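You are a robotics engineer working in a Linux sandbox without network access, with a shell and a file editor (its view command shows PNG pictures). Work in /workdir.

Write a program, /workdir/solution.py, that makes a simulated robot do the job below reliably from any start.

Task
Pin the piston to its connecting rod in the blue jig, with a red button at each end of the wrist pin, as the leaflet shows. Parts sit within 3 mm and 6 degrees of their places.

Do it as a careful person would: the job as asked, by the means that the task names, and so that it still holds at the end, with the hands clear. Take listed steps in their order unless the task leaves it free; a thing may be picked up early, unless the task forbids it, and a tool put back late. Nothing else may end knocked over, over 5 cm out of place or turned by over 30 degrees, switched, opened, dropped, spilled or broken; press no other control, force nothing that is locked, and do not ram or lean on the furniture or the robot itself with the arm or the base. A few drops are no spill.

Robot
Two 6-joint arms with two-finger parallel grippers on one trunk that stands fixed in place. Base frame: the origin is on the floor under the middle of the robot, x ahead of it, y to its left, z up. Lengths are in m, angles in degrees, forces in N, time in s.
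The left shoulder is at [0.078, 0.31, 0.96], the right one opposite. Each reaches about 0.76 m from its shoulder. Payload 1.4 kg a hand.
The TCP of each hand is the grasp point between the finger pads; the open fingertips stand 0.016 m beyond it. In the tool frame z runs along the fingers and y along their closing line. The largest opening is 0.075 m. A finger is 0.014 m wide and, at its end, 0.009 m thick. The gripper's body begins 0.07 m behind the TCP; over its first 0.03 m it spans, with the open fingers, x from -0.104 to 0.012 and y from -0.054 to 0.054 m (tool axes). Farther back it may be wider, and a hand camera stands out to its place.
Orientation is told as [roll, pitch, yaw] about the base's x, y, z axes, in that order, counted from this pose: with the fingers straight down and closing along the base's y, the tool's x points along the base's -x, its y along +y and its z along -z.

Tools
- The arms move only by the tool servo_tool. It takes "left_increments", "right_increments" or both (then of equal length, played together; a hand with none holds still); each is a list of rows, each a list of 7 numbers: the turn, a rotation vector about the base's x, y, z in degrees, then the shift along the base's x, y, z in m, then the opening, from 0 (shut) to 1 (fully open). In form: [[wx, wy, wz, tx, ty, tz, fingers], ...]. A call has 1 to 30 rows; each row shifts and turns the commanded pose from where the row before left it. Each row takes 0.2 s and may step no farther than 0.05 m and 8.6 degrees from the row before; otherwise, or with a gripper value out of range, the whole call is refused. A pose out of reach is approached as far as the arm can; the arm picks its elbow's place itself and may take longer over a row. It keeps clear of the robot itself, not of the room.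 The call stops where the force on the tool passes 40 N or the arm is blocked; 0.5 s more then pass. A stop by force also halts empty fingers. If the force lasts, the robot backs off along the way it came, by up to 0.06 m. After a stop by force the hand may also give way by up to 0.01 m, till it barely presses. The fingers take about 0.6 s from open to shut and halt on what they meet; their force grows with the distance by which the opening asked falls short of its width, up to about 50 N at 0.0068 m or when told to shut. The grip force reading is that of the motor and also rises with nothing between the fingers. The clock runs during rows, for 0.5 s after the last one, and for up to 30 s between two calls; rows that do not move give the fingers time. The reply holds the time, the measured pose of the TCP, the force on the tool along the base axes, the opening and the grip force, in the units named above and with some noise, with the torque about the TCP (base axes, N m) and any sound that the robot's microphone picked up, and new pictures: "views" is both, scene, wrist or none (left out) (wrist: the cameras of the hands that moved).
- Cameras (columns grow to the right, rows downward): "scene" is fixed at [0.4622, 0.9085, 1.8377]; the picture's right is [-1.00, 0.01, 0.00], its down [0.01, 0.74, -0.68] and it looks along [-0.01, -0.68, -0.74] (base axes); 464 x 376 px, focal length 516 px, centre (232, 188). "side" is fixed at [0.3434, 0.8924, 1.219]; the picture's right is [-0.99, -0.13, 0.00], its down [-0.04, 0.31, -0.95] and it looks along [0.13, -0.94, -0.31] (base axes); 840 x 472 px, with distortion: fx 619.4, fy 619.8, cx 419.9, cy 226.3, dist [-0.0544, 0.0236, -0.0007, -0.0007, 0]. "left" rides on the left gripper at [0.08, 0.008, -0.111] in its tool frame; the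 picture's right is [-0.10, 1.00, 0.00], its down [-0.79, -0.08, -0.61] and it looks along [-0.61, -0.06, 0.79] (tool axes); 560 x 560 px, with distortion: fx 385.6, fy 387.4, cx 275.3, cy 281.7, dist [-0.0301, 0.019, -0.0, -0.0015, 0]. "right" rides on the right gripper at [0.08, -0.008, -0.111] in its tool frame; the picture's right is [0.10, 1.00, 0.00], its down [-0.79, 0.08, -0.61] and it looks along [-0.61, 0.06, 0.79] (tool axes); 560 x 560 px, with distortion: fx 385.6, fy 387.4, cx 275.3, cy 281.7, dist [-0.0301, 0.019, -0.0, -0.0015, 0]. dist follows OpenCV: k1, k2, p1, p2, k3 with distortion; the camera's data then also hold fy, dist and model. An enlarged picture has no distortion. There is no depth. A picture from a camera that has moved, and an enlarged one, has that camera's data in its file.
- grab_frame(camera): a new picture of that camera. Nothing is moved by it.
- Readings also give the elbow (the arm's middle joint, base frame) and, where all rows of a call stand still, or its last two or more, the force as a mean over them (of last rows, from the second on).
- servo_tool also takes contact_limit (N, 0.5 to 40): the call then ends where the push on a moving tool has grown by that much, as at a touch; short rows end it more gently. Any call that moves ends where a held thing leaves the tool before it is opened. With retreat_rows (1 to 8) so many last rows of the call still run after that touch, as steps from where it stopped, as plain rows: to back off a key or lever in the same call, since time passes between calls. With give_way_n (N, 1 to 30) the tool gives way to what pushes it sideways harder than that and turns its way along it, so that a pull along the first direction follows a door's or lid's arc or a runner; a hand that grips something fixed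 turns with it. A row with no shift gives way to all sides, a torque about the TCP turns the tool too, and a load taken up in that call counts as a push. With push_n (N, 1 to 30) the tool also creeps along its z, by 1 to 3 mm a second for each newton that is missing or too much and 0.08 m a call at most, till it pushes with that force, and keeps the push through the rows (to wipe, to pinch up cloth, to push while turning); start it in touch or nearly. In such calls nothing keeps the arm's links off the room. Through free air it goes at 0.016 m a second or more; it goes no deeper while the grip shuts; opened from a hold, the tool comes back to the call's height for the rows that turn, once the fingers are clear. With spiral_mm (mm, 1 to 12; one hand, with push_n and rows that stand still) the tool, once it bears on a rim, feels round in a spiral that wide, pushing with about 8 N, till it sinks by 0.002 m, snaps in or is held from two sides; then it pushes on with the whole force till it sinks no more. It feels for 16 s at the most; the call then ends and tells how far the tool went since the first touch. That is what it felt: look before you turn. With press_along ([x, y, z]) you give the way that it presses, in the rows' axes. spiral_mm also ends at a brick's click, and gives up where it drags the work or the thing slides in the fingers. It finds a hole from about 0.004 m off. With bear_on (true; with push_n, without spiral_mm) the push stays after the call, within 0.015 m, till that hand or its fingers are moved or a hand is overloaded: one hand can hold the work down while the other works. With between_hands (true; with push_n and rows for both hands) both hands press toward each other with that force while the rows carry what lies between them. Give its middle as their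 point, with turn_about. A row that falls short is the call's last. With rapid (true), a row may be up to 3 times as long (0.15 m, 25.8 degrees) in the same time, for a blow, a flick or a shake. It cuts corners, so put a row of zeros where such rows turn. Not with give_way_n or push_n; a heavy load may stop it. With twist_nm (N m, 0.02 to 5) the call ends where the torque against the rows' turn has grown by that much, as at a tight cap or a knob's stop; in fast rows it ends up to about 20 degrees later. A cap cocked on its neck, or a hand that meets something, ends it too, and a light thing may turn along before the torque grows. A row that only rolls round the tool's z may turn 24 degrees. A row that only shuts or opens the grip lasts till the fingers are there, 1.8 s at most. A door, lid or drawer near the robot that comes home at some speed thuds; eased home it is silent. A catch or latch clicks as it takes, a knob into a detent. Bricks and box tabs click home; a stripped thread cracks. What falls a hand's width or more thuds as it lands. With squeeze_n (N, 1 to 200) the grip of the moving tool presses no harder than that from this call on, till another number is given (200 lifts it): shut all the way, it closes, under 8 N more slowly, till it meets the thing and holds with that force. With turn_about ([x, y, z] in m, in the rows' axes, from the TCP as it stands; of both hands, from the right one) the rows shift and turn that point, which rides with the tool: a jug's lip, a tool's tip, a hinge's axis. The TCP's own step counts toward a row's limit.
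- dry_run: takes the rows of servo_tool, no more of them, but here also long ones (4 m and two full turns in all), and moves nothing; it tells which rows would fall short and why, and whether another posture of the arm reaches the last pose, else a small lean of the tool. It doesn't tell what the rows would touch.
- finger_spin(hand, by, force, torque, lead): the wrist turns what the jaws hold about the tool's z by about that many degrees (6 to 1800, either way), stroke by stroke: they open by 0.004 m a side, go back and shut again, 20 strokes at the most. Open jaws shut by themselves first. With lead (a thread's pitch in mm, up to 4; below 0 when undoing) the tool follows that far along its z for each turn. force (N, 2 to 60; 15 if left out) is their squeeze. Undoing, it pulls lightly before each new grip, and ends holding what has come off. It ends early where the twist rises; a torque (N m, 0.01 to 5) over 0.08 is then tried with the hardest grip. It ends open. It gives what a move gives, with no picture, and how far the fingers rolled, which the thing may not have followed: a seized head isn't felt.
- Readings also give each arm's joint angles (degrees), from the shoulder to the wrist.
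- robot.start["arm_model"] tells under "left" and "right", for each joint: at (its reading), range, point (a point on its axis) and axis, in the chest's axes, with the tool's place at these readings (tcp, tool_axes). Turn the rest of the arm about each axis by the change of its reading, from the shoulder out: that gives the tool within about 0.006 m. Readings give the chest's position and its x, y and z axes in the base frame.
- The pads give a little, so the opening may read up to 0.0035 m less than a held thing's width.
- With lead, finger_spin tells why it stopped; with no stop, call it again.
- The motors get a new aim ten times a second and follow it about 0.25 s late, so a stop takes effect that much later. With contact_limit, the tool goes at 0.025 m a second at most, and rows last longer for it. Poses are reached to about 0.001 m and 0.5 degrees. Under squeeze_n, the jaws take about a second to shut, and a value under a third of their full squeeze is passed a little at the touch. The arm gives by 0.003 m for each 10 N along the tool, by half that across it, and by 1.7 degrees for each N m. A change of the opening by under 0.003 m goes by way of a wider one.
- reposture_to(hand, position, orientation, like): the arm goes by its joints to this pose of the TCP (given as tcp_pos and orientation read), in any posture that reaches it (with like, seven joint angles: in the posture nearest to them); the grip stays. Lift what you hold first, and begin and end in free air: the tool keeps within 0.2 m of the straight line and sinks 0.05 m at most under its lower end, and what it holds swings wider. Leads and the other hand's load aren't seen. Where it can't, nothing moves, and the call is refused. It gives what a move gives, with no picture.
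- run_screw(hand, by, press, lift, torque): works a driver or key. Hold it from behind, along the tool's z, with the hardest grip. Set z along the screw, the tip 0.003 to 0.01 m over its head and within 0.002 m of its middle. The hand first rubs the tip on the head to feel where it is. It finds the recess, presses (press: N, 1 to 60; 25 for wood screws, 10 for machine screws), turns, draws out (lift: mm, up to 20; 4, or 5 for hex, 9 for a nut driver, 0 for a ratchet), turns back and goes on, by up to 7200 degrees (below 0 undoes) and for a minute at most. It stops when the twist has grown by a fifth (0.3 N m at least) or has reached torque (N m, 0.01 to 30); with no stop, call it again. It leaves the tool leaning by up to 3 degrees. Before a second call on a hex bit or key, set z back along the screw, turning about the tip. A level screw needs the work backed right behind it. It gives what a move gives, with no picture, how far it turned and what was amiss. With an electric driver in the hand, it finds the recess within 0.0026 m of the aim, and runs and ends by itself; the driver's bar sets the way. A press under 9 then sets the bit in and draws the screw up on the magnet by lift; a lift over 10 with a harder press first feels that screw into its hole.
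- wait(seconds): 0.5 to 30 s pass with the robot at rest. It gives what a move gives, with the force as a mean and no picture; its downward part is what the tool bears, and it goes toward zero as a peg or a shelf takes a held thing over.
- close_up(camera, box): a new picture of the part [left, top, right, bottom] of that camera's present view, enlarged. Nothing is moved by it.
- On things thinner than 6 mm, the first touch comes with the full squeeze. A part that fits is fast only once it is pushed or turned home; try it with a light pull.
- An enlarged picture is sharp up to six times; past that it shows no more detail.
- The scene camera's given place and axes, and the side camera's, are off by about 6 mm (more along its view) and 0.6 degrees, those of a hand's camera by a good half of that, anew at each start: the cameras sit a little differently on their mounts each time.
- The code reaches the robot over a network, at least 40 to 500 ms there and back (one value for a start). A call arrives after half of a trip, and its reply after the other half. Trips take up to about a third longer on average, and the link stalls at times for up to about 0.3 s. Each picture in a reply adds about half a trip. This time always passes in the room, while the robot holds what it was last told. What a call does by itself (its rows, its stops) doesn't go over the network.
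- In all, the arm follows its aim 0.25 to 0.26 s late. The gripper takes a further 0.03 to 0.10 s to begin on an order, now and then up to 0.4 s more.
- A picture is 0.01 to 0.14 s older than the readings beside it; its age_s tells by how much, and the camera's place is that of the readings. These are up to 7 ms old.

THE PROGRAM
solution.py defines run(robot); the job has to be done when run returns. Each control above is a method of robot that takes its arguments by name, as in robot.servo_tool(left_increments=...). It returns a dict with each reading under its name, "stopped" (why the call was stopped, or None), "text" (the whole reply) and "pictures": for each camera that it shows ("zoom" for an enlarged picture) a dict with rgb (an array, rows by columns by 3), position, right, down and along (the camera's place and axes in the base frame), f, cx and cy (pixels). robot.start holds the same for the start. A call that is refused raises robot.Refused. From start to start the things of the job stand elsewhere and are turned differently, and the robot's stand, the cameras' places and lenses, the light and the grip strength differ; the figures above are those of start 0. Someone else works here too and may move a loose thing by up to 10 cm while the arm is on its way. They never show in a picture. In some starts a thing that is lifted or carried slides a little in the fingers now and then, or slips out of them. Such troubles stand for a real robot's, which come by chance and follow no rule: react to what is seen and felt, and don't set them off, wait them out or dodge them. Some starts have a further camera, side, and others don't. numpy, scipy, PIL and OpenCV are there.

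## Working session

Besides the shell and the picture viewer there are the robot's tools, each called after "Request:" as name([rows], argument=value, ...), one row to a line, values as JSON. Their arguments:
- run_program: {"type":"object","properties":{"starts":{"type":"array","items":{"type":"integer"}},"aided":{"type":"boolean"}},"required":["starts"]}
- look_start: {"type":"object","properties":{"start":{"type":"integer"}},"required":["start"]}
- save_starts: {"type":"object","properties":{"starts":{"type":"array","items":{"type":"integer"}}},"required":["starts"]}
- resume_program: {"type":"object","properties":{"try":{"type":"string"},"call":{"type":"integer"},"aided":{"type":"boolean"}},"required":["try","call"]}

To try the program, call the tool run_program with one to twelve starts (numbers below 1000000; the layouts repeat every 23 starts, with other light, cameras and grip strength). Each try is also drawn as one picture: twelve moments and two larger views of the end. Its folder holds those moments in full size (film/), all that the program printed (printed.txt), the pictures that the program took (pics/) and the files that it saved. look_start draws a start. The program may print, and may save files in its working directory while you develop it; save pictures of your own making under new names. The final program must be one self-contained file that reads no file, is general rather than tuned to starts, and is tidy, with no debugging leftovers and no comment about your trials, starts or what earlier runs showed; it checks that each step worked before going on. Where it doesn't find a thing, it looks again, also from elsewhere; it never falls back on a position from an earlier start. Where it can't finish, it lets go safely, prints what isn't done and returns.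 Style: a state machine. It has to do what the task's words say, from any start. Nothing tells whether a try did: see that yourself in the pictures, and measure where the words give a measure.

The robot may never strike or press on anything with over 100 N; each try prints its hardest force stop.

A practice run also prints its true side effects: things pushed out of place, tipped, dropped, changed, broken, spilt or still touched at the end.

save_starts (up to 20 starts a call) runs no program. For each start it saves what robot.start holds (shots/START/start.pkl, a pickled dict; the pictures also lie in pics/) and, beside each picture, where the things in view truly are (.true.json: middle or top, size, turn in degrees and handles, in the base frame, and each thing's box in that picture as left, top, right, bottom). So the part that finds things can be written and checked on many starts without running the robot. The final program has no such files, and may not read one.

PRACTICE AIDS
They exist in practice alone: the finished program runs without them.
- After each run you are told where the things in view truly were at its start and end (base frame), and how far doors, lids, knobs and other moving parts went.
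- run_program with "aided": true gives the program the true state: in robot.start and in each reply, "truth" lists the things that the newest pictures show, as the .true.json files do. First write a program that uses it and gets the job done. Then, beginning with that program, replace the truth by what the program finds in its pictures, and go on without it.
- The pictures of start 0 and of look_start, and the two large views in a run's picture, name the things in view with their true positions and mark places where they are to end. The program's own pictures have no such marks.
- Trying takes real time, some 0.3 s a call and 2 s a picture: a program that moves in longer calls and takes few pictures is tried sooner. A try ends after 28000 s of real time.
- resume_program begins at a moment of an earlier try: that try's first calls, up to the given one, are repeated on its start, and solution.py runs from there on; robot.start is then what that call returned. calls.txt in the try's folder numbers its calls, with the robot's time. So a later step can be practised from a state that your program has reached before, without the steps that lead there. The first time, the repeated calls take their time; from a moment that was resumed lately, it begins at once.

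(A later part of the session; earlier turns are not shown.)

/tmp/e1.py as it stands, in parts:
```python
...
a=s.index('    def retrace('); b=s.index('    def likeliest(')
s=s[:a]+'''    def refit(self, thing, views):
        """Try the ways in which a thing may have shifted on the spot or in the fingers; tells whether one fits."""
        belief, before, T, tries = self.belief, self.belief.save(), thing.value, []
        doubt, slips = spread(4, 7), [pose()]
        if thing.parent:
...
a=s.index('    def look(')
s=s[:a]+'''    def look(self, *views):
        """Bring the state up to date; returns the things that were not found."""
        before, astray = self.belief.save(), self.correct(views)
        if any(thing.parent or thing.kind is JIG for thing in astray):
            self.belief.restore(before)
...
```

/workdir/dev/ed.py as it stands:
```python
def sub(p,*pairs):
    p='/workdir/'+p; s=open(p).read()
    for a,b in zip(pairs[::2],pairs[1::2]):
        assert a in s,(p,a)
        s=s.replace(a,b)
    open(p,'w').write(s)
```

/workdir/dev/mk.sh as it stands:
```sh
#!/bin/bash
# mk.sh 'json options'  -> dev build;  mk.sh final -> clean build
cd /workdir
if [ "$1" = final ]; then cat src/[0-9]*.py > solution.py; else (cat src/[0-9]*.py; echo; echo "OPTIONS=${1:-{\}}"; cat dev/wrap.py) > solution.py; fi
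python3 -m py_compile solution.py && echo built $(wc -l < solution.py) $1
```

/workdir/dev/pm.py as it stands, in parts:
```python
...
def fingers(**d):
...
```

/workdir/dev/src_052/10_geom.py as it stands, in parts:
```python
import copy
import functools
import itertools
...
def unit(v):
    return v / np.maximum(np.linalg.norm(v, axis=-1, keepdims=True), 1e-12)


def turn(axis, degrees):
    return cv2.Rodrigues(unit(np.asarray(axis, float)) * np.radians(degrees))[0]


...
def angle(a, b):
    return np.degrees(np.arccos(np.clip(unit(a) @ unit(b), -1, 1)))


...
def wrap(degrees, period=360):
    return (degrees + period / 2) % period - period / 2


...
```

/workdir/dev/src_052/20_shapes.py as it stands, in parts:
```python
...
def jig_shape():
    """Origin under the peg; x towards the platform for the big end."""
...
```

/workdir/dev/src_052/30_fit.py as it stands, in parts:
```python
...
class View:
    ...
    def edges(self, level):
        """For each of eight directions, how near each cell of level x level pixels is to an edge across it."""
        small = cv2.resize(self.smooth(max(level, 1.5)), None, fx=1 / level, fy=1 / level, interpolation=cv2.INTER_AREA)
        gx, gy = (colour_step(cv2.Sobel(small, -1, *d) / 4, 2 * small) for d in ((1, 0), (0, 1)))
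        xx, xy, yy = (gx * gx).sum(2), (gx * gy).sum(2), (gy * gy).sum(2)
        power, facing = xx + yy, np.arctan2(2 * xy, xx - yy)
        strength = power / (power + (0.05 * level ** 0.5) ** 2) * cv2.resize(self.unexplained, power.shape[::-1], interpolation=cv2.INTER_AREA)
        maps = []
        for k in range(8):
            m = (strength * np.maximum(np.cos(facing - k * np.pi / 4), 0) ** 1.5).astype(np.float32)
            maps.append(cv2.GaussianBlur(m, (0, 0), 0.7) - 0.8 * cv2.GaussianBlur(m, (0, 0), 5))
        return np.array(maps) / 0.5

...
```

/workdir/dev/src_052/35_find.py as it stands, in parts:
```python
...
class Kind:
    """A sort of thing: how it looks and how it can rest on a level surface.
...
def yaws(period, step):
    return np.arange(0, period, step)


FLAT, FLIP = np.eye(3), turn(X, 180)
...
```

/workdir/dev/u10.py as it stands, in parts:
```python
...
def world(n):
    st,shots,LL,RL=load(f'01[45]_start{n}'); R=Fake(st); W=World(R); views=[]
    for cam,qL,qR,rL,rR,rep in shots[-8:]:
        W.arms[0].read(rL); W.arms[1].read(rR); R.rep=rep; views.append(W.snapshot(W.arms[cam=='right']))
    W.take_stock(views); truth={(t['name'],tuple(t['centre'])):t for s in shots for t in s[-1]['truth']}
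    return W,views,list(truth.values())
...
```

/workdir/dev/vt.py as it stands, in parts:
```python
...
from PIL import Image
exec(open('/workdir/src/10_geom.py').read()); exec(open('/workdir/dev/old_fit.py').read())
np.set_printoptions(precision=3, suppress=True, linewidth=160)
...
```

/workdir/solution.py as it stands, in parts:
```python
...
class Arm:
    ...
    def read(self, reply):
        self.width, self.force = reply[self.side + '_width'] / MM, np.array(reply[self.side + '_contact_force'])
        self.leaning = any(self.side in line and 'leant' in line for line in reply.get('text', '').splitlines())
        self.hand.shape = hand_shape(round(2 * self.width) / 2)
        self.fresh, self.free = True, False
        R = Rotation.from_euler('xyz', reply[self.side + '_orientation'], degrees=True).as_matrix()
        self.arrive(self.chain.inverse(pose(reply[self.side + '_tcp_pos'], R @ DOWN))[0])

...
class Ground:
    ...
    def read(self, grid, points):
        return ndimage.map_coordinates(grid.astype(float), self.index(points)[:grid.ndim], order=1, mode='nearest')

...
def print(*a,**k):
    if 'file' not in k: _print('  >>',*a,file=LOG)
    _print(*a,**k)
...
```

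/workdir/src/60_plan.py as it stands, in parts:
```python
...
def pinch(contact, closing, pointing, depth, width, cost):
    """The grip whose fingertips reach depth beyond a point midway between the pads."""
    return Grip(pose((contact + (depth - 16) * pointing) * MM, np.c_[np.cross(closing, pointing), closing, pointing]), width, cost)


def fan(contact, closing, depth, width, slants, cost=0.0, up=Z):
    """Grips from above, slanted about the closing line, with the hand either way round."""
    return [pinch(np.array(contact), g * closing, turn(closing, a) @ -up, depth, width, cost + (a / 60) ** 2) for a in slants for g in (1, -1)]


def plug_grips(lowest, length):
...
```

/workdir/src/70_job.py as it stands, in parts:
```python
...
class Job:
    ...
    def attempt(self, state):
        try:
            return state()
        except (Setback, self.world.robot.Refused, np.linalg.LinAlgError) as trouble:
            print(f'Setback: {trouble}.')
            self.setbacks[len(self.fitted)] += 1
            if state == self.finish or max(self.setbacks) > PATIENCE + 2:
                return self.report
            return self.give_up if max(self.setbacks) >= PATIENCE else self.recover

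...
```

```bash
cd /workdir; cat src/35_find.py; cat dev/wrap.py
```

```text
# ---------------------------------------------------------------- finding things

class Kind:
    """A sort of thing: how it looks and how it can rest on a level surface.

    Twins are the turns that leave it unchanged, lookalikes those that leave much of its outline unchanged."""

    def __init__(self, name, shape, colour, probes, rests, pitch, twins=(np.eye(3),), lookalikes=(), levels=(), weight=0.0, balance=0.0):
        self.name, self.shape, self.colour, self.pitch = name, shape, colour, pitch * MM
        self.levels, self.weight, self.balance = levels, weight, balance * MM * X
        self.probes = np.array(probes, float) * MM
        self.rests = np.array([turn(Z, yaw) @ R for R, yaws in rests for yaw in yaws])
        self.heights = np.array([self.height(R) for R in self.rests])
        self.twins, self.lookalikes = np.array([pose(R=R) for R in twins]), [pose(R=R) for R in lookalikes]
        self.alike = np.einsum('aij,bik,tkj->abt', self.rests, self.rests, np.array(twins), optimize=True).max(2) > 2.8
        self.template = functools.cache(self.template)

    def height(self, R):
        return -(self.shape.corners @ R[2]).min()

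    def template(self, key, count=56):
        """Points on the edges that show from the direction key, and the edges' directions."""
        S, sight = self.shape, unit(np.array(key, float))
        camera = Node(pose(S.middle + 0.4 * sight, swing(Z, -sight)))
        blank = {'rgb': np.empty((1200, 1200, 0)), 'f': 800, 'cx': 600, 'cy': 600}
        outline = Outline(View(blank, camera), Node(pose(), S), most=3 * count)
        chosen, room = [], np.full(len(outline), np.inf)
        for _ in range(count):
            chosen.append(np.argmax(np.minimum(room, 999) * np.where(S.drawn[outline.edge], 0.7, 1)))
            room = np.minimum(room, np.linalg.norm(outline.pixels - outline.pixels[chosen[-1]], axis=1))
        return outline.local[chosen], unit(S.b - S.a)[outline.edge[chosen]]


def match_tile(view, kind, cells):
    """How well each way of resting on each of some neighbouring cells fits the view's edges and colours."""
    middle, lift = cells.mean(0), kind.heights[:, None, None] * Z
    sight = unit(view.camera.p - middle - lift[:, 0] - kind.rests @ kind.shape.middle)
    keys = np.rint(5 * np.einsum('kij,ki->kj', kind.rests, sight)).astype(int)
    points, tangents = np.array([kind.template(tuple(key)) for key in keys]).swapaxes(0, 1) @ kind.rests.swapaxes(1, 2)
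    pixels = view.project(middle + lift + points)
    normals = (view.project(middle + lift + points + MM * tangents) - pixels)[..., ::-1] * [1, -1]
    probes = view.project(middle + lift + kind.probes @ kind.rests.swapaxes(1, 2))
    anchor = middle + kind.heights.mean() * Z
    centre, places = view.project(anchor), view.project(cells - middle + anchor)
    depth = (cells - middle + anchor - view.camera.p) @ view.camera.T[:3, 2]
    level = int(np.clip(np.rint(0.65 * kind.pitch * view.f / depth.mean()), 2, 8))

    def carried(template):
        scale = (depth.mean() / depth).astype(np.float32)[:, None, None, None]
        return places.astype(np.float32)[:, None, None] + scale * (template - centre).astype(np.float32)

    return view.evidence(level, carried(pixels), normals).mean(2) + 0.4 * view.sample(view.colour(kind.colour), carried(probes)).mean(2)


def halo(view, kind, centres):
    """How much of its own colour would surround a thing at each of these places."""
    around = ring(circle(1.3 * kind.shape.radius, 12), 0) @ view.camera.T[:3, :3].T
    return view.sample(view.colour(kind.colour), view.project(centres[:, None] + around)).mean(1)


def candidates(views, kind, cells, screens):
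    """Resting poses on the cells (points on the surfaces that things may lie on), the likeliest first."""
    core, views = cells + kind.heights.mean() * Z, [view.without(screens) for view in views]
    seen = np.array([view.sees(core, screens) for view in views])
    tones = np.array([view.sample(view.colour(kind.colour), view.project(core)) for view in views])
    likely = (seen * tones).sum(0) > 0.3 * np.maximum(seen.sum(0), 1)
    if kind.colour == 'red':
        halos = np.array([halo(view, kind, core[likely]) for view in views])
        likely[likely] = (seen[:, likely] * halos).sum(0) < 0.25 * seen[:, likely].sum(0)
    cells, seen = cells[likely], seen[:, likely]
    tiles = np.unique(np.floor(cells[:, :2] / 0.06), axis=0, return_inverse=True)[1].ravel()
    score = np.zeros((len(cells), len(kind.rests)))
    for tile in range(tiles.max(initial=-1) + 1):
        inside = np.flatnonzero(tiles == tile)
        weight = np.full(len(inside), 0.6)
        for i in np.argsort(-seen[:, inside].mean(1) + 0.5 * np.array([np.linalg.norm(v.camera.p - cells[inside[0]]) for v in views]))[:4]:
            shown = seen[i, inside]
            if shown.any():
                score[inside[shown]] += match_tile(views[i], kind, cells[inside[shown]])
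                weight += shown
        score[inside] /= weight[:, None]
    while score.max(initial=0) > 0:
        i, rest = np.unravel_index(score.argmax(), score.shape)
        yield pose(cells[i] + kind.heights[rest] * Z, kind.rests[rest])
        apart = np.linalg.norm(cells - cells[i], axis=1)
        score[np.ix_(apart < 1.9 * kind.pitch, kind.alike[rest])] = 0
        score[apart < 0.04] -= 0.01


def match_poses(view, kind, middles, turns, blur):
    """How well each of any poses fits the view's edges and colours, give or take blur."""
    sight = np.einsum('kij,ki->kj', turns, unit(view.camera.p - middles))
    keys, which = np.unique(np.rint(3 * sight).astype(int), axis=0, return_inverse=True)
    points, tangents = np.array([kind.template(tuple(key)) for key in keys])[which.ravel()].swapaxes(0, 1) @ turns.swapaxes(1, 2)
    origins = (middles - turns @ kind.shape.middle)[:, None]
    pixels = view.project(origins + points)
    normals = (view.project(origins + points + MM * tangents) - pixels)[..., ::-1] * [1, -1]
    level = int(np.clip(np.rint(blur * view.f / np.linalg.norm(view.camera.p - middles.mean(0))), 2, 8))
    probes = view.project(origins + kind.probes @ turns.swapaxes(1, 2))
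    return view.evidence(level, pixels, normals).mean(1) + 0.4 * view.sample(view.colour(kind.colour), probes).mean(1)


def tumbled(views, kind, spots, screens):
    """Poses at any slant for a thing that has fallen onto others, with its middle near one of the spots; the likeliest first."""
    views, random = [view.without(screens) for view in views], np.random.default_rng(0)
    seen = np.array([view.sees(spots, screens) for view in views])
    tones = np.array([view.sample(view.colour(kind.colour), view.project(spots)) for view in views])
    likely = (seen * tones).sum(0) > np.maximum(0.6 * seen.sum(0), 1.2)
    middles, seen = spots[likely], seen[:, likely]
    if not likely.any():
        return
    turns, corners = np.tile(np.eye(3), (len(middles), 1, 1)), kind.shape.corners[::1 + len(kind.shape.corners) // 100] - kind.shape.middle
    for count, kept, shift, slant in ((200000, 600, 0.5, 3), (30000, 300, 0.6, 0.12), (15000, 150, 0.35, 0.06), (6000, 3000, 0.2, 0.03)):
        parents = random.integers(len(middles), size=count)
        middles, seen = middles[parents] + random.normal(0, shift * kind.pitch, (count, 3)), seen[:, parents]
        turns = Rotation.from_quat(random.normal([0, 0, 0, 1], slant / 2, (count, 4))).as_matrix() @ turns[parents]
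        rise = middles[:, 2] + (turns[:, 2] @ corners.T).min(1) - TABLE
        score, weight = np.where((rise > -0.006) & (rise < (0.06 if kind.weight > 2 else 0.12)), 0, -np.inf), np.full(count, 0.6)
        for i in np.argsort(-seen.mean(1))[:5]:
            for batch in np.array_split(np.flatnonzero(seen[i] & (score > -np.inf)), 1 + count // 20000):
                if len(batch):
                    score[batch] += match_poses(views[i], kind, middles[batch], turns[batch], 1.5 * shift * kind.pitch)
                    weight[batch] += 1
        best = np.argsort(-score / weight)[:kept]
        middles, turns, seen = middles[best], turns[best], seen[:, best]
    while len(middles):
        yield pose(middles[0] - turns[0] @ kind.shape.middle, turns[0])
        alike = np.einsum('kij,til,tlj->kt', turns, np.broadcast_to(turns[0], kind.twins[:, :3, :3].shape), kind.twins[:, :3, :3]).max(1) > 2.9
        others = ~alike | (np.linalg.norm(middles - middles[0], axis=1) > 1.5 * kind.pitch)
        middles, turns = middles[others], turns[others]


def hue(views, body, kind, screens):
    """The share of the body's probe points that show its colour."""
    points = apply(body.T, kind.probes)
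    values = np.concatenate([view.sample(view.colour(kind.colour), view.project(points[view.sees(points, screens)])) for view in views])
    return float(values.mean()) if len(values) else 0.0


def find(views, kind, cells, screens=(), doubt=spread([4, 4, 3], 6), count=16, search=candidates):
    """The quality and the pose of the best match for a thing of this kind. The cameras are taken as right."""
    def match(T):
        body, belief = Node(T, kind.shape), Belief()
        belief.reset(body, doubt)
        near = sorted(views, key=lambda v: np.linalg.norm(v.camera.p - body.p) - v.sees(apply(T, kind.probes), screens).mean())[:4]
        outlines = belief.fit(near, [body], screens)
        return agreement(outlines, 0.2) * min(1, 0.5 + hue(near, body, kind, screens)), body.T

    best = 0.0, None
    for tried, T in enumerate(itertools.islice(search(views, kind, cells, screens), count)):
        if best[0] > 0.72 - 0.01 * tried:
            break
        best = max(best, match(T), key=lambda found: found[0])
    others = [match(best[1] @ other) for other in kind.lookalikes if 0.3 < best[0] < 0.68]
    return max([best] + others, key=lambda found: found[0])


def lattice(low, high, pitch, z):
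    axes = [np.arange(a, b + pitch / 2, pitch) for a, b in zip(low, high)]
    return np.stack(np.meshgrid(*axes, [z], indexing='ij'), -1).reshape(-1, 3)


def yaws(period, step):
    return np.arange(0, period, step)


FLAT, FLIP = np.eye(3), turn(X, 180)
ROUND = [turn(Z, spin) @ R for R in (FLAT, FLIP) for spin in yaws(360, 15)]
JIG = Kind('jig', jig_shape(), 'blue', [(x, y, 12) for x in (10, 45, 80) for y in (-45, 45)] + [(x, y, 50) for x in (130, 205) for y in (-30, 30)],
           [(FLAT, yaws(360, 5))], 10, levels=(12.2, 51.4))
CRADLE = Kind('cradle', cradle_shape(), 'grey', [(x, y, 8) for x in (-36, 20) for y in (-48, 0, 48)], [(FLAT, yaws(360, 6))], 6, levels=(9,))
STRIP = Kind('strip', strip_shape(), 'grey', [(x, y, 8) for x in (-52, -20, 20, 52) for y in (-11, 11)], [(FLAT, yaws(180, 5))], 5, levels=(7.6,))
PISTON = Kind('piston', piston_shape(), 'grey', [(x, *yz) for x in (-30, 5) for yz in circle(35, 4)],
              [(turn(X, roll), yaws(360, 12)) for roll in yaws(180, 18)] + [(turn(Y, tilt), yaws(180, 12)) for tilt in (-90, 90)],
              8, [FLAT, FLIP], [turn(X, roll) for roll in yaws(180, 20)[1:]], weight=4.8, balance=-16)
ROD = Kind('rod', rod_shape(), 'grey', [(x, 0, 7) for x in (22, 45, 70, 95, 110)] + [(145, y, 12) for y in (-36, 36)],
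           [(FLAT, yaws(360, 4))], 6, [FLAT, FLIP], weight=5.6, balance=105)
PIN = Kind('pin', plug_shape(11.7, 31.5, 1.5, 7.5), 'mirror', [(0, 0, z) for z in (-24, -12, 0, 12, 24)], [(FLAT, [0]), (turn(Y, 90), yaws(180, 10))], 4, ROUND, weight=1.2)
BUTTON = Kind('button', plug_shape(11.6, 9, 1.2, 2.5), 'red', [(*xy, 0) for xy in circle(7, 4)],
              [(FLAT, [0]), (turn(Y, 90), yaws(180, 15)), (turn(Y, 27), yaws(360, 30))], 3, ROUND, weight=0.15)


# ================================================================ development only
import pickle, json, os, time, traceback, io
cv2.setNumThreads(1)
np.set_printoptions(precision=1, suppress=True, linewidth=200)
U6=np.array([1e3,1e3,1e3,57.3,57.3,57.3])
OPT=OPTIONS
T0=time.time()
LOG=open('log.txt','w',buffering=1)
def log(*a): print(*a,file=LOG)
class Proxy:
    all_truth=[]
    def __init__(s,robot): s.r,s.start,s.n,s.Refused,s.truth,s.t=robot,robot.start,0,robot.Refused,[],0
    def __getattr__(s,name):
        f=getattr(s.r,name)
        def call(**kw):
            s.n+=1; rep=f(**kw); s.t=rep.get('t',s.t); s.last=rep
            if rep.get('pictures') and 'truth' in rep: s.truth=s.truth[-12:]+[(s.n,t) for t in rep['truth']]; s.all_truth.append((s.n,rep['truth']))
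            if rep.get('stopped') or 'sound' in rep and rep['sound']: log('   !!',s.n,rep.get('stopped'),rep.get('sound'))
            if name in ('servo_tool','wait'):
                odd=[l for l in rep['text'].split('\n') if l and not l.startswith(('t:','left_','right_','chest','left joints allow','stops so far','right joints allow','truth'))]
                if odd: log('   TEXT',s.n,' | '.join(odd)[:400])
            return rep
        return call
KINDS={k.name:k for k in (JIG,CRADLE,STRIP,PISTON,ROD,PIN,BUTTON)}
class Pk(pickle.Pickler):
    def persistent_id(s,o):
        if isinstance(o,Proxy): return ('robot',)
        if isinstance(o,Kind): return ('kind',o.name)
        if isinstance(o,Step): return ('step',STEPS.index(o))
        if isinstance(o,Shape):
            for k in KINDS.values():
                if k.shape is o: return ('shape',k.name)
        if isinstance(o,type) and globals().get(o.__name__) is o and o.__module__==Job.__module__: return ('class',o.__name__)
        if isinstance(o,functools._lru_cache_wrapper): return ('fwd',)
class Un(pickle.Unpickler):
    def persistent_load(s,p):
        return {'robot':lambda:s.robot,'kind':lambda n:KINDS[n],'shape':lambda n:KINDS[n].shape,'class':lambda n:globals()[n],'fwd':lambda:None,'step':lambda i:STEPS[i]}[p[0]](*p[1:])
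def thaw(path,robot):
    u=Un(open(path,'rb')); u.robot=robot; job,state,n=u.load()
    robot.start=pickle.load(open(os.path.dirname(path)+'/start.pkl','rb')); robot.n=n
    for a in job.world.arms: a.joints.forward=functools.lru_cache(maxsize=32)(a.chain.forward)
    fresh=Job(robot)
    for k,v in fresh.__dict__.items(): job.__dict__.setdefault(k,v)
    if isinstance(job.setbacks,int): job.setbacks=[0]*6
    for t in job.world.things: t.__dict__.setdefault('missing',False)
    if job.world.ground: job.world.ground.__dict__.setdefault('wall',REGION[0, 1] + CELL * ((job.world.ground.bare.sum(0) > 5).argmax() - 0.5))
    for k,v in fresh.world.__dict__.items(): job.world.__dict__.setdefault(k,v)
    for a,b in zip(job.world.arms,fresh.world.arms):
        for k,v in b.__dict__.items(): a.__dict__.setdefault(k,v)
    return job,state
def overlay(view,things,extra=()):
    im=view.rgb.copy()
    for b in (*things,*extra):
        o=Outline(view,b,things,500)
        for u in np.rint(o.pixels).astype(int): im[u[1],u[0]]=(0,255,0) if b in things else (255,255,0)
    return im
def true_err(W,b):
    R=W.robot; c=apply(b.T,[{PISTON:-0.0085,ROD:0.0835}.get(b.kind,0),0,0]); ts=[np.array(x['centre']) for n,x in R.truth if n>=R.n-1 and x['name'].endswith(b.kind.name)]
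    return min((c-x for x in ts),key=np.linalg.norm)*1e3 if ts else None
def wrapm(cls,name):
    def deco(f):
        old=getattr(cls,name); g=lambda s,*a,**k: f(old,s,*a,**k); g.__name__=name; setattr(cls,name,g)
    return deco
def save_views(W,views,tag=''):
    for i,v in enumerate(views): cv2.imwrite(f'v{W.robot.n:03d}_{i}{tag}.jpg',overlay(v,W.things,[a.hand for a in W.arms if a.camera is v.camera])[::-1,::-1,::-1],[1,88])
def keep_look(W,views,tag='lk'):
    raw=[v.rgb for v in views]; mem=[v.memory for v in views]
    for v in views: v.rgb,v.memory,v.unexplained=cv2.imencode('.png',v.rgb)[1],{},None
    with open(f'{tag}_{W.robot.n:03d}.pkl','wb') as f: Pk(f).dump(((JOB,views),None,W.robot.n))
    for v,r,m in zip(views,raw,mem): v.rgb,v.memory,v.unexplained=r,m,np.ones(r.shape[:2],np.float32)
@wrapm(World,'look')
def _(old,W,*views):
    keep_look(W,views); t=time.time(); lost=old(W,*views); save_views(W,views)
    log(f'  look #{W.robot.n} {time.time()-t:.1f}s',' '.join(f'{b.kind.name[:3]}{b.quality:.2f}/{b.shown:.1f}' for b in W.things if getattr(b,'shown',0)>0.05),'LOST '+str([b.kind.name for b in lost]) if lost else '',
        *(['err',true_err(W,JOB.part)] if W.robot.truth and JOB.part else []))
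    return lost
@wrapm(World,'take_stock')
def _(old,W,views):
    keep_look(W,views,'sv'); t=time.time()
    try: old(W,views)
    finally: save_views(W,views,'s')
    log(f'  stock {time.time()-t:.0f}s',*[f'{b.kind.name} {b.p*1e3} up{angle(b.T[:3,2],Z):.0f};' for b in W.things])
@wrapm(Job,'offset')
def _(old,J,step,part):
    r=old(J,step,part); log(f'    offset depth {r[0]*1e3:.1f} (mouth {step.mouth*1e3:.0f}) aside {r[1]*1e3} tilt {r[2]:.1f}'); return r
def tell(T):
    z=T[:3,2]; return '(%.2f %.2f lean %.0f to %.0f%s)'%(T[0,3],T[1,3],angle(z,-Z),heading(z),'' if T[2,0]<0 else ' back')
@wrapm(Planner,'route')
def _(old,P,*a,**k):
    t=time.time(); legs=old(P,*a,**k); log(f'  route {time.time()-t:.1f}s',' | '.join(f'{a.side[0]} w{g.width:.0f} {tell(A@g.T)}->{tell(B@g.T)}' for a,g,A,B in legs)); return legs
@wrapm(Planner,'way')
def _(old,P,arm,q):
    t=time.time(); r=old(P,arm,q); log(f'  way {arm.side[0]} {time.time()-t:.1f}s to {tell(arm.pose_at(q))} n{len(r[0])} lack {r[1]*1e3:.0f}'); return r
@wrapm(Arm,'follow')
def _(old,A,st,*a,**k):
    T=A.pose_at(st[-1]); g0=gap(A.hand.T,T)*U6
    try: old(A,st,*a,**k)
    finally:
        g=gap(A.hand.T,T)*U6; f=k.get('force')
        log(f'  move #{A.robot.n} {A.side[0]} want {g0[:3]} left {g[:3]} {np.linalg.norm(g[3:]):.1f}d bias {np.degrees(A.bias)} F {A.force}',*(['push',np.array(f,float)] if f is not None else []),f'w{A.width:.1f}')
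        DATA.write(json.dumps([A.side,A.q.tolist(),A.aim.tolist(),f is not None,A.held.kind.name if A.bearing else None,A.held.value.tolist() if A.bearing else None,A.force.tolist(),A.robot.last[A.side+'_torque']])+'\n')
DATA=open('moves.txt','w',buffering=1)
@wrapm(Job,'attempt')
def _(old,J,state):
    R=J.world.robot; log(f'== {state.__name__} #{R.n} t={R.t:.0f} cpu={time.process_time():.0f} step {len(J.fitted)}')
    with open(f'cp_{R.n}.pkl','wb') as f: Pk(f).dump((J,state.__name__,R.n))
    if [state.__name__,len(J.fitted)]==OPT.get('stop') or max(J.setbacks)>=OPT.get('setbacks',99) or time.time()-T0>OPT.get('minutes',999)*60: return None
    return old(J,state)
_print=print
def print(*a,**k):
    if 'file' not in k: _print('  >>',*a,file=LOG)
    _print(*a,**k)
def run(robot):
    global JOB
    R=Proxy(robot)
    try:
        if OPT.get('resume'): JOB,state=thaw(OPT['resume'],R)
        else: JOB,state=Job(R),'survey'
        pickle.dump(R.start,open('start.pkl','wb'))
        if OPT.get('script'): exec(open(OPT['script']).read(),globals())
        else: JOB.run(getattr(JOB,OPT.get('state') or state))
    except Exception: log(traceback.format_exc()); _print(traceback.format_exc()[-600:])
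    json.dump(R.all_truth,open('truth.json','w')); log('end',R.n,R.t,time.process_time())
```

```bash
cd /workdir; dev/mk.sh final; python3 - <<'E'
import ast,re,collections
s=open('solution.py').read(); t=ast.parse(s)
words=collections.Counter(re.findall(r'[A-Za-z_]\w*',re.sub(r'""".*?"""','',s,flags=re.S)))
defs=[n.name for n in ast.walk(t) if isinstance(n,(ast.FunctionDef,ast.ClassDef))]
names=[n.id for n in ast.walk(t) if isinstance(n,ast.Name) and isinstance(n.ctx,ast.Store)]+[n.attr for n in ast.walk(t) if isinstance(n,ast.Attribute) and isinstance(n.ctx,ast.Store)]+[a.arg for n in ast.walk(t) if isinstance(n,ast.arguments) for a in n.args]
print('once:',[d for d in set(defs+names) if words[d]<2])
loads={n.attr for n in ast.walk(t) if isinstance(n,ast.Attribute) and isinstance(n.ctx,ast.Load)}
print('attrs never read:',{n.attr for n in ast.walk(t) if isinstance(n,ast.Attribute) and isinstance(n.ctx,ast.Store)}-loads)
print([ (i+1,len(l)) for i,l in enumerate(s.split('\n')) if len(l)>140])
E
grep -n "#" solution.py | grep -v "# ----" | cut -c1-200; grep -n "angle(\|wrap(" solution.py; ls src; grep -n "angle\|wrap(" dev/v.py | head -3; head -5 dev/v.py
```

```text
built 2210 final
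once: ['__len__', 'wrap']
attrs never read: set()
[(464, 143), (807, 143), (848, 147), (850, 141), (851, 146), (857, 172), (1492, 143)]
298:                   (-45, -72, 8, 2, 26), (-61, -94, 8, 2, 26)])  # z, from x, to x, inner and outer face
384:        self.zone = zone  # the ball within which edges are matched
944:PLAY = np.radians([0.18, 0.95, 0.49, 0.5, 0.36, 0.28])  # how far the aim has to lead a joint to overcome its friction
945:SHAKE = np.outer(np.linspace(2.3, 0.85, 12) * (-1) ** np.arange(12), PLAY * [1, 1, -1, -1, 1, 1])  # dies away in the middle of that play
946:LEVERS = np.array([0.55, 0.55, 0.55, 0.4, 0.35, 0.33])  # roughly how far the hand goes for each radian
947:STIFFNESS = np.array([80, 80, 80, 10, 10, 10.0])  # N m per radian
950:DOWN = np.diag([-1.0, 1, -1])  # the tool's axes with the fingers straight down
1134:REGION = np.array([(0.2, -0.55), (0.8, 0.6)])  # the part of the table that the arms can touch
1136:PLINTH = (0.16, 0.93)  # front and top of the plate on which the arms stand
1142:REST = (0.24, 0.33, 1.01, 0, -12)  # these are the left hand's; the right hand's are their mirror images
1184:        fringe = ndimage.binary_dilation(self.clutter & solid, np.ones((3, 3)), 9, unknown)  # low clutter may go on where it is hidden
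1474:MAKESHIFT = 12  # the cost of a grip that is good only for getting a part out of an awkward place
1598:        brushing = 0 if least > -0.002 else 60 if least > -0.005 else np.inf  # a last resort
1617:        if kind is ROD:  # its eye is hard to watch for a camera that looks along it from behind, or past an arm that reaches across
1684:            balls[-2:, 3] -= 0.02  # next to the shoulder the arm's place is well known
1689:            least = lack = (0.01 if arm.held else 0.005) * (len(stations) > 3)  # the detour is a last resort
1750:ON_THE_EYE = 0.043  # the depth at which the pin is held up by a rod that is out of line
1751:PATIENCE = 10  # setbacks that are borne in one step
1970:        part.missing = True  # a part that no route leads from is searched for anew
2119:        if step is STEPS[-1] and depth < 0.011:  # too little of it is left to take hold of
73:def angle(a, b):
81:def wrap(degrees, period=360):
104:def rectangle(x0, x1, y0, y1, r=0.0):
107:    corners = rectangle(x0 + r, x1 - r, y0 + r, y1 - r)
144:            return self.prism(rectangle(x0, x1, y0, y1), z0, z1, **flags)
147:        rings = [ring(rectangle(x0 + i, x1 - i, y0 + i, y1 - i, r - i), z) for i, z in levels]
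283:    return s.line(ring(rectangle(127, 217.3, 21.5, 39.8), -51.4, 1), -Y).done()
306:        rings = [ring(rectangle(x0, x1, g * (h + inner), g * (h + outer)), z) for z, x0, x1, inner, outer in FINGER]
906:        elbow = bend + np.angle(upper / fore)
907:        shoulder = np.angle(span / (upper + fore * np.exp(1j * elbow)))
10_geom.py
20_shapes.py
30_fit.py
35_find.py
40_kin.py
45_arm.py
50_world.py
60_plan.py
70_job.py
import pickle, glob, json, sys, time, os
from PIL import Image
for _f in sorted(glob.glob('/workdir/src/[0-9]*.py')):
    exec(compile(open(_f).read(), _f, 'exec'))
np.set_printoptions(precision=3, suppress=True, linewidth=170)
```

```bash
cd /workdir; python3 - <<'E'
import sys; sys.path.insert(0,'dev')
from ed import sub
A='''def angle(a, b):
    return np.degrees(np.arccos(np.clip(unit(a) @ unit(b), -1, 1)))


'''
Wp='''def wrap(degrees, period=360):
    return (degrees + period / 2) % period - period / 2


'''
sub('src/10_geom.py',A,'',Wp,'','import copy\n','''"""Pins the piston to its connecting rod in the blue jig, with a red button at each end of the wrist pin.

The hands' cameras find the jig and the parts by laying models of their edges on the pictures. The same fit keeps
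track of where the hands truly are and of how a part sits in the fingers. A planner picks the arm and the grip,
and puts a part down for a new grip where one grip will not do. The state machine at the end of the file fits the
parts in the leaflet's order, with the free hand's camera watching, and checks each one before it goes on.
"""
import copy
''')
s=open('dev/wrap.py').read(); s=s.replace("U6=np.array",A+"U6=np.array",1); open('dev/wrap.py','w').write(s)
open('dev/v.py','a').write('\n'+A+Wp)
sub('src/30_fit.py',
"        strength = power / (power + (0.05 * level ** 0.5) ** 2) * cv2.resize(self.unexplained, power.shape[::-1], interpolation=cv2.INTER_AREA)\n",
"        unexplained = cv2.resize(self.unexplained, power.shape[::-1], interpolation=cv2.INTER_AREA)\n        strength = power / (power + (0.05 * level ** 0.5) ** 2) * unexplained\n")
sub('src/35_find.py',
"        alike = np.einsum('kij,til,tlj->kt', turns, np.broadcast_to(turns[0], kind.twins[:, :3, :3].shape), kind.twins[:, :3, :3]).max(1) > 2.9\n",
"        alike = np.einsum('kij,tij->kt', turns, turns[0] @ kind.twins[:, :3, :3]).max(1) > 2.9\n",
"JIG = Kind('jig', jig_shape(), 'blue', [(x, y, 12) for x in (10, 45, 80) for y in (-45, 45)] + [(x, y, 50) for x in (130, 205) for y in (-30, 30)],\n",
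"JIG = Kind('jig', jig_shape(), 'blue',\n           [(x, y, 12) for x in (10, 45, 80) for y in (-45, 45)] + [(x, y, 50) for x in (130, 205) for y in (-30, 30)],\n",
"for y in (-48, 0, 48)], [(FLAT, yaws(360, 6))], 6, levels=(9,))","for y in (-48, 0, 48)],\n              [(FLAT, yaws(360, 6))], 6, levels=(9,))",
"for y in (-11, 11)], [(FLAT, yaws(180, 5))], 5, levels=(7.6,))","for y in (-11, 11)],\n             [(FLAT, yaws(180, 5))], 5, levels=(7.6,))",
"for z in (-24, -12, 0, 12, 24)], [(FLAT, [0]),","for z in (-24, -12, 0, 12, 24)],\n           [(FLAT, [0]),")
sub('src/60_plan.py',
'''    return [pinch(np.array(contact), g * closing, turn(closing, a) @ -up, depth, width, cost + (a / 60) ** 2) for a in slants for g in (1, -1)]
''','''    return [pinch(np.array(contact), g * closing, turn(closing, a) @ -up, depth, width, cost + (a / 60) ** 2)
            for a in slants for g in (1, -1)]
''')
sub('src/70_job.py',"        except (Setback, self.world.robot.Refused, np.linalg.LinAlgError) as trouble:\n",
"        except (Setback, self.world.robot.Refused, ValueError, IndexError, cv2.error) as trouble:  # a fit may come out empty\n")
E
dev/mk.sh final; export OMP_NUM_THREADS=1; timeout 400 python3 dev/m2.py 052_start283/sv_339.pkl; python3 - <<'E'
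import numpy as np
from scipy.spatial.transform import Rotation as R
turns=R.random(5).as_matrix(); tw=R.random(3).as_matrix()
print(np.allclose(np.einsum('kij,til,tlj->kt', turns, np.broadcast_to(turns[0], tw.shape), tw), np.einsum('kij,tij->kt', turns, turns[0]@tw)))
E
```

```text
built 2215 final
052_start283/sv_339.pkl 21s button [522.2 128.2 752.6] up87 q0.00;
052_start283/sv_339.pkl [522.2 128.2 752.6]
  route 17.9s r w23 (0.52 0.12 lean 47 to 21)->(0.49 -0.26 lean 0 to -0 back) | r w23 (0.49 -0.26 lean 25 to -90 back)->(0.55 0.17 lean 66 to 60)
True
```

Request:
run_program(starts=[305,306,307,308,309,310,311,312,313,314,315,316], aided=false)

```text
start 305: the program ran to its end; ended at 1198 s after 356 calls; force stops 0; side effects: none; picture: runs/053_start305/film.png
truly, at the start (base frame, m): red pin button middle [0.318, 0.053, 0.739], turned -87.0 degrees; forged piston middle [0.499, 0.211, 0.784], turned 48.0 degrees; bushed connecting rod middle [0.404, -0.198, 0.742], turned -103.0 degrees; steel wrist pin middle [0.475, 0.1, 0.761], turned -19.0 degrees; red pin button middle [0.372, 0.026, 0.741], turned 88.0 degrees; scrap tray middle [0.425, 0.38, 0.744], turned -90.0 degrees; rusty gear middle [0.575, 0.42, 0.764], turned -90.0 degrees
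truly, at the end (base frame, m): red pin button middle [0.565, 0.024, 0.754], turned -28.0 degrees; forged piston middle [0.565, 0.033, 0.795], turned -90.0 degrees; bushed connecting rod middle [0.564, -0.058, 0.794], turned -90.0 degrees; steel wrist pin middle [0.565, 0.024, 0.795], turned 46.0 degrees; red pin button middle [0.565, 0.024, 0.835], turned 39.0 degrees; scrap tray middle [0.425, 0.38, 0.744], turned -90.0 degrees; black cover nut middle [0.507, 0.527, 0.827], turned -90.0 degrees; black cover nut middle [0.542, 0.527, 0.827], turned -90.0 degrees; rusty gear middle [0.575, 0.42, 0.764], turned -90.0 degrees; gear carton middle [0.575, 0.42, 0.74], turned -90.0 degrees
Setback: the button has moved.
The piston is pinned to its rod, with a button at each end.

start 306: the program ran to its end; ended at 1221 s after 354 calls; force stops 0; side effects: none; picture: runs/053_start306/film.png
truly, at the start (base frame, m): red pin button middle [0.461, 0.208, 0.741], turned -95.0 degrees; forged piston middle [0.518, 0.348, 0.78], turned -2.0 degrees; bushed connecting rod middle [0.369, -0.091, 0.742], turned -16.0 degrees; steel wrist pin middle [0.331, 0.1, 0.761], turned -19.0 degrees; red pin button middle [0.464, 0.044, 0.739], turned -80.0 degrees; scrap tray middle [0.425, 0.53, 0.744], turned -90.0 degrees
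truly, at the end (base frame, m): red pin button middle [0.564, 0.174, 0.835], turned 178.0 degrees; forged piston middle [0.564, 0.183, 0.795], turned -90.0 degrees; bushed connecting rod middle [0.564, 0.093, 0.794], turned -90.0 degrees; steel wrist pin middle [0.564, 0.175, 0.795], turned 70.0 degrees; red pin button middle [0.564, 0.175, 0.754], turned -85.0 degrees; scrap tray middle [0.425, 0.53, 0.744], turned -90.0 degrees
Setback: the button has moved.
Setback: the left arm was stopped: stopped in row 15 (left hand): the held thing left the tool; the commanded pose is now the measured one.
The piston is pinned to its rod, with a button at each end.

start 307: the program ran to its end; ended at 1021 s after 323 calls; force stops 0; side effects: none; picture: runs/053_start307/film.png
truly, at the start (base frame, m): red pin button middle [0.48, 0.198, 0.739], turned 44.0 degrees; forged piston middle [0.347, 0.348, 0.781], turned 36.0 degrees; bushed connecting rod middle [0.358, -0.119, 0.742], turned -154.0 degrees; steel wrist pin middle [0.421, 0.088, 0.761], turned -10.0 degrees; red pin button middle [0.399, 0.002, 0.742], turned 65.0 degrees; scrap tray middle [0.376, 0.451, 0.744], turned -94.0 degrees
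truly, at the end (base frame, m): red pin button middle [0.514, 0.075, 0.754], turned 109.0 degrees; forged piston middle [0.514, 0.083, 0.795], turned -90.0 degrees; bushed connecting rod middle [0.514, -0.008, 0.794], turned -90.0 degrees; steel wrist pin middle [0.514, 0.075, 0.795], turned 47.0 degrees; red pin button middle [0.514, 0.075, 0.835], turned 5.0 degrees; scrap tray middle [0.376, 0.451, 0.744], turned -94.0 degrees; black cover nut middle [0.457, 0.577, 0.827], turned -90.0 degrees; black cover nut middle [0.492, 0.577, 0.827], turned -90.0 degrees; rusty gear middle [0.525, 0.47, 0.764], turned -90.0 degrees; gear carton middle [0.525, 0.47, 0.74], turned -90.0 degrees; gold pump cover middle [0.475, 0.62, 0.814], turned -90.0 degrees; blue gear housing middle [0.475, 0.62, 0.792], turned -90.0 degrees
The piston is pinned to its rod, with a button at each end.

start 308: the program ran to its end; ended at 883 s after 290 calls; force stops 0; side effects: none; picture: runs/053_start308/film.png
truly, at the start (base frame, m): red pin button middle [0.372, 0.046, 0.739], turned -178.0 degrees; forged piston middle [0.403, 0.24, 0.78], turned -165.0 degrees; bushed connecting rod middle [0.484, -0.243, 0.742], turned -53.0 degrees; steel wrist pin middle [0.377, -0.034, 0.761], turned 110.0 degrees; red pin button middle [0.51, -0.085, 0.739], turned 10.0 degrees; scrap tray middle [0.475, 0.38, 0.744], turned -90.0 degrees
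truly, at the end (base frame, m): red pin button middle [0.614, 0.025, 0.754], turned 177.0 degrees; forged piston middle [0.614, 0.033, 0.795], turned -89.0 degrees; bushed connecting rod middle [0.614, -0.057, 0.794], turned -90.0 degrees; steel wrist pin middle [0.615, 0.025, 0.795], turned -157.0 degrees; red pin button middle [0.614, 0.025, 0.835], turned 33.0 degrees; scrap tray middle [0.475, 0.38, 0.744], turned -90.0 degrees
The piston is pinned to its rod, with a button at each end.

start 309: the program ran to its end; ended at 1026 s after 309 calls; force stops 0; side effects: none; picture: runs/053_start309/film.png
truly, at the start (base frame, m): red pin button middle [0.317, 0.068, 0.739], turned 22.0 degrees; forged piston middle [0.379, 0.307, 0.759], turned 53.0 degrees; bushed connecting rod middle [0.479, -0.334, 0.742], turned -128.0 degrees; steel wrist pin middle [0.32, -0.094, 0.761], turned -40.0 degrees; red pin button middle [0.366, -0.125, 0.739], turned -169.0 degrees
truly, at the end (base frame, m): red pin button middle [0.564, 0.025, 0.754], turned 31.0 degrees; forged piston middle [0.564, 0.033, 0.795], turned -90.0 degrees; bushed connecting rod middle [0.564, -0.057, 0.794], turned -90.0 degrees; steel wrist pin middle [0.564, 0.025, 0.795], turned 68.0 degrees; red pin button middle [0.564, 0.025, 0.835], turned -124.0 degrees; scrap tray middle [0.44, 0.434, 0.744], turned -102.0 degrees; black cover nut middle [0.507, 0.527, 0.827], turned -90.0 degrees; black cover nut middle [0.542, 0.527, 0.827], turned -90.0 degrees; gold pump cover middle [0.525, 0.57, 0.814], turned -90.0 degrees; rusty gear middle [0.575, 0.42, 0.764], turned -90.0 degrees; blue gear housing middle [0.525, 0.57, 0.792], turned -90.0 degrees; gear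 carton middle [0.575, 0.42, 0.74], turned -90.0 degrees; black cover nut middle [0.525, 0.616, 0.827], turned -90.0 degrees
The piston is pinned to its rod, with a button at each end.

start 310: the program ran to its end; ended at 1042 s after 336 calls; force stops 0; side effects: none; picture: runs/053_start310/film.png
truly, at the start (base frame, m): red pin button middle [0.325, 0.107, 0.739], turned -152.0 degrees; forged piston middle [0.309, 0.369, 0.781], turned 38.0 degrees; bushed connecting rod middle [0.303, -0.223, 0.742], turned 82.0 degrees; steel wrist pin middle [0.273, 0.071, 0.761], turned 78.0 degrees; red pin button middle [0.395, -0.109, 0.739], turned 170.0 degrees; scrap tray middle [0.377, 0.438, 0.744], turned -92.0 degrees; rusty gear middle [0.525, 0.47, 0.764], turned -90.0 degrees; gear carton middle [0.525, 0.47, 0.74], turned -90.0 degrees; black cover nut middle [0.457, 0.577, 0.827], turned -90.0 degrees; black cover nut middle [0.492, 0.577, 0.827], turned -90.0 degrees; piston leaflet middle [0.745, 0.0, 0.863], turned -96.0 degrees
truly, at the end (base frame, m): red pin button middle [0.514, 0.075, 0.835], turned 179.0 degrees; forged piston middle [0.514, 0.083, 0.795], turned -90.0 degrees; bushed connecting rod middle [0.514, -0.008, 0.794], turned -90.0 degrees; steel wrist pin middle [0.514, 0.074, 0.795], turned 179.0 degrees; red pin button middle [0.514, 0.075, 0.754], turned -180.0 degrees; scrap tray middle [0.377, 0.438, 0.744], turned -92.0 degrees; black cover nut middle [0.457, 0.577, 0.827], turned -90.0 degrees; black cover nut middle [0.492, 0.577, 0.827], turned -90.0 degrees; rusty gear middle [0.525, 0.47, 0.764], turned -90.0 degrees; gear carton middle [0.525, 0.47, 0.74], turned -90.0 degrees; gold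 pump cover middle [0.475, 0.621, 0.814], turned -90.0 degrees; blue gear housing middle [0.475, 0.621, 0.792], turned -90.0 degrees; black cover nut middle [0.475, 0.666, 0.827], turned -90.0 degrees
The piston is pinned to its rod, with a button at each end.

start 311: the program ran to its end; ended at 991 s after 305 calls; force stops 0; side effects: none; picture: runs/053_start311/film.png
truly, at the start (base frame, m): red pin button middle [0.362, 0.197, 0.739], turned -117.0 degrees; forged piston middle [0.586, 0.22, 0.781], turned 82.0 degrees; bushed connecting rod middle [0.369, -0.124, 0.742], turned -24.0 degrees; steel wrist pin middle [0.359, 0.039, 0.761], turned -90.0 degrees; red pin button middle [0.448, -0.004, 0.739], turned 125.0 degrees; scrap tray middle [0.425, 0.48, 0.744], turned -90.0 degrees
truly, at the end (base frame, m): red pin button middle [0.564, 0.125, 0.754], turned -60.0 degrees; forged piston middle [0.564, 0.133, 0.795], turned -91.0 degrees; bushed connecting rod middle [0.564, 0.042, 0.794], turned -90.0 degrees; steel wrist pin middle [0.564, 0.124, 0.795], turned -27.0 degrees; red pin button middle [0.564, 0.125, 0.835], turned 162.0 degrees; scrap tray middle [0.425, 0.48, 0.744], turned -90.0 degrees; black cover nut middle [0.507, 0.627, 0.827], turned -90.0 degrees
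Setback: the rod has turned in the fingers.
The piston is pinned to its rod, with a button at each end.

start 312: the program ran to its end; ended at 1407 s after 413 calls; force stops 0; side effects: none; picture: runs/053_start312/film.png
truly, at the start (base frame, m): red pin button middle [0.291, 0.034, 0.739], turned -58.0 degrees; forged piston middle [0.485, 0.189, 0.759], turned 174.0 degrees; bushed connecting rod middle [0.439, -0.256, 0.742], turned 135.0 degrees; steel wrist pin middle [0.436, 0.004, 0.761], turned -46.0 degrees; red pin button middle [0.435, -0.082, 0.739], turned 154.0 degrees; scrap tray middle [0.375, 0.38, 0.744], turned -90.0 degrees
truly, at the end (base frame, m): red pin button middle [0.514, 0.024, 0.835], turned 1.0 degrees; forged piston middle [0.514, 0.033, 0.795], turned -90.0 degrees; bushed connecting rod middle [0.514, -0.058, 0.794], turned -90.0 degrees; steel wrist pin middle [0.514, 0.024, 0.795], turned 1.0 degrees; red pin button middle [0.515, 0.024, 0.754], turned 157.0 degrees; scrap tray middle [0.375, 0.38, 0.744], turned -90.0 degrees; black cover nut middle [0.457, 0.527, 0.827], turned -90.0 degrees; black cover nut middle [0.492, 0.527, 0.827], turned -90.0 degrees; rusty gear middle [0.525, 0.42, 0.764], turned -90.0 degrees; gold pump cover middle [0.475, 0.57, 0.814], turned -90.0 degrees; blue gear housing middle [0.475, 0.57, 0.792], turned -90.0 degrees; gear carton middle [0.525, 0.42, 0.74], turned -90.0 degrees; black cover nut middle [0.475, 0.616, 0.827], turned -90.0 degrees
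Setback: the left arm was stopped: stopped in row 11 (left hand): the held thing left the tool; the commanded pose is now the measured one.
Setback: the rod does not sit right.
The piston is pinned to its rod, with a button at each end.

start 313: the program ran to its end; ended at 898 s after 288 calls; force stops 0; side effects: none; picture: runs/053_start313/film.png
truly, at the start (base frame, m): red pin button middle [0.362, 0.159, 0.739], turned 82.0 degrees; forged piston middle [0.441, 0.351, 0.78], turned -41.0 degrees; bushed connecting rod middle [0.492, -0.105, 0.742], turned -79.0 degrees; steel wrist pin middle [0.38, 0.073, 0.761], turned -164.0 degrees; red pin button middle [0.464, 0.085, 0.747], turned 100.0 degrees; scrap tray middle [0.475, 0.48, 0.744], turned -90.0 degrees
truly, at the end (base frame, m): red pin button middle [0.614, 0.125, 0.835], turned 136.0 degrees; forged piston middle [0.614, 0.133, 0.795], turned -91.0 degrees; bushed connecting rod middle [0.614, 0.042, 0.794], turned -90.0 degrees; steel wrist pin middle [0.614, 0.124, 0.795], turned -115.0 degrees; red pin button middle [0.614, 0.125, 0.754], turned -1.0 degrees; scrap tray middle [0.475, 0.48, 0.744], turned -90.0 degrees
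Setback: the piston has moved.
The piston is pinned to its rod, with a button at each end.

start 314: the program ran to its end; ended at 1147 s after 363 calls; force stops 0; side effects: none; picture: runs/053_start314/film.png
truly, at the start (base frame, m): red pin button middle [0.35, 0.094, 0.739], turned -11.0 degrees; forged piston middle [0.414, 0.244, 0.78], turned 141.0 degrees; bushed connecting rod middle [0.381, -0.204, 0.742], turned -136.0 degrees; steel wrist pin middle [0.334, 0.038, 0.761], turned 32.0 degrees; red pin button middle [0.457, -0.062, 0.739], turned -163.0 degrees; scrap tray middle [0.425, 0.38, 0.744], turned -90.0 degrees
truly, at the end (base frame, m): red pin button middle [0.565, 0.025, 0.835], turned 28.0 degrees; forged piston middle [0.565, 0.033, 0.795], turned -89.0 degrees; bushed connecting rod middle [0.565, -0.058, 0.794], turned -90.0 degrees; steel wrist pin middle [0.564, 0.024, 0.795], turned 115.0 degrees; red pin button middle [0.565, 0.025, 0.754], turned -144.0 degrees; scrap tray middle [0.425, 0.38, 0.744], turned -90.0 degrees; black cover nut middle [0.507, 0.527, 0.827], turned -90.0 degrees; black cover nut middle [0.542, 0.527, 0.827], turned -90.0 degrees; gold pump cover middle [0.525, 0.571, 0.814], turned -90.0 degrees; rusty gear middle [0.575, 0.42, 0.764], turned -90.0 degrees; blue gear housing middle [0.525, 0.571, 0.792], turned -90.0 degrees; gear carton middle [0.575, 0.42, 0.74], turned -90.0 degrees; black cover nut middle [0.525, 0.616, 0.827], turned -90.0 degrees
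Setback: the button has moved.
The piston is pinned to its rod, with a button at each end.

start 315: the program ran to its end; ended at 1322 s after 410 calls; force stops 0; side effects: none; picture: runs/053_start315/film.png
truly, at the start (base frame, m): red pin button middle [0.462, 0.146, 0.741], turned -3.0 degrees; forged piston middle [0.465, 0.209, 0.791], turned -90.0 degrees; bushed connecting rod middle [0.521, -0.314, 0.742], turned -24.0 degrees; steel wrist pin middle [0.483, 0.057, 0.769], turned -37.0 degrees; red pin button middle [0.456, -0.151, 0.739], turned 69.0 degrees; scrap tray middle [0.475, 0.43, 0.744], turned -90.0 degrees
truly, at the end (base frame, m): red pin button middle [0.614, 0.075, 0.835], turned 55.0 degrees; forged piston middle [0.614, 0.083, 0.795], turned -91.0 degrees; bushed connecting rod middle [0.614, -0.007, 0.794], turned -90.0 degrees; steel wrist pin middle [0.613, 0.075, 0.795], turned 23.0 degrees; red pin button middle [0.614, 0.075, 0.754], turned 83.0 degrees; scrap tray middle [0.475, 0.43, 0.744], turned -90.0 degrees
Setback: the left fingers have landed on something.
Setback: the left arm has met something.
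Setback: the left fingers have landed on something.
The piston is pinned to its rod, with a button at each end.

start 316: the program ran to its end; ended at 1369 s after 466 calls; force stops 0; side effects: none; picture: runs/053_start316/film.png
truly, at the start (base frame, m): red pin button middle [0.344, 0.153, 0.739], turned -122.0 degrees; forged piston middle [0.39, 0.343, 0.78], turned -18.0 degrees; bushed connecting rod middle [0.371, -0.086, 0.742], turned -76.0 degrees; steel wrist pin middle [0.322, 0.096, 0.761], turned -127.0 degrees; red pin button middle [0.472, 0.046, 0.739], turned -10.0 degrees; scrap tray middle [0.425, 0.48, 0.744], turned -90.0 degrees
truly, at the end (base frame, m): red pin button middle [0.564, 0.125, 0.835], turned -68.0 degrees; forged piston middle [0.564, 0.134, 0.795], turned -90.0 degrees; bushed connecting rod middle [0.564, 0.043, 0.794], turned -90.0 degrees; steel wrist pin middle [0.564, 0.125, 0.795], turned -22.0 degrees; red pin button middle [0.564, 0.125, 0.754], turned -90.0 degrees; scrap tray middle [0.425, 0.48, 0.744], turned -90.0 degrees; black cover nut middle [0.507, 0.627, 0.827], turned -90.0 degrees
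Setback: the button has moved.
Setback: the piston is stuck.
Setback: the piston did not find its way in.
The piston is pinned to its rod, with a button at each end.
```

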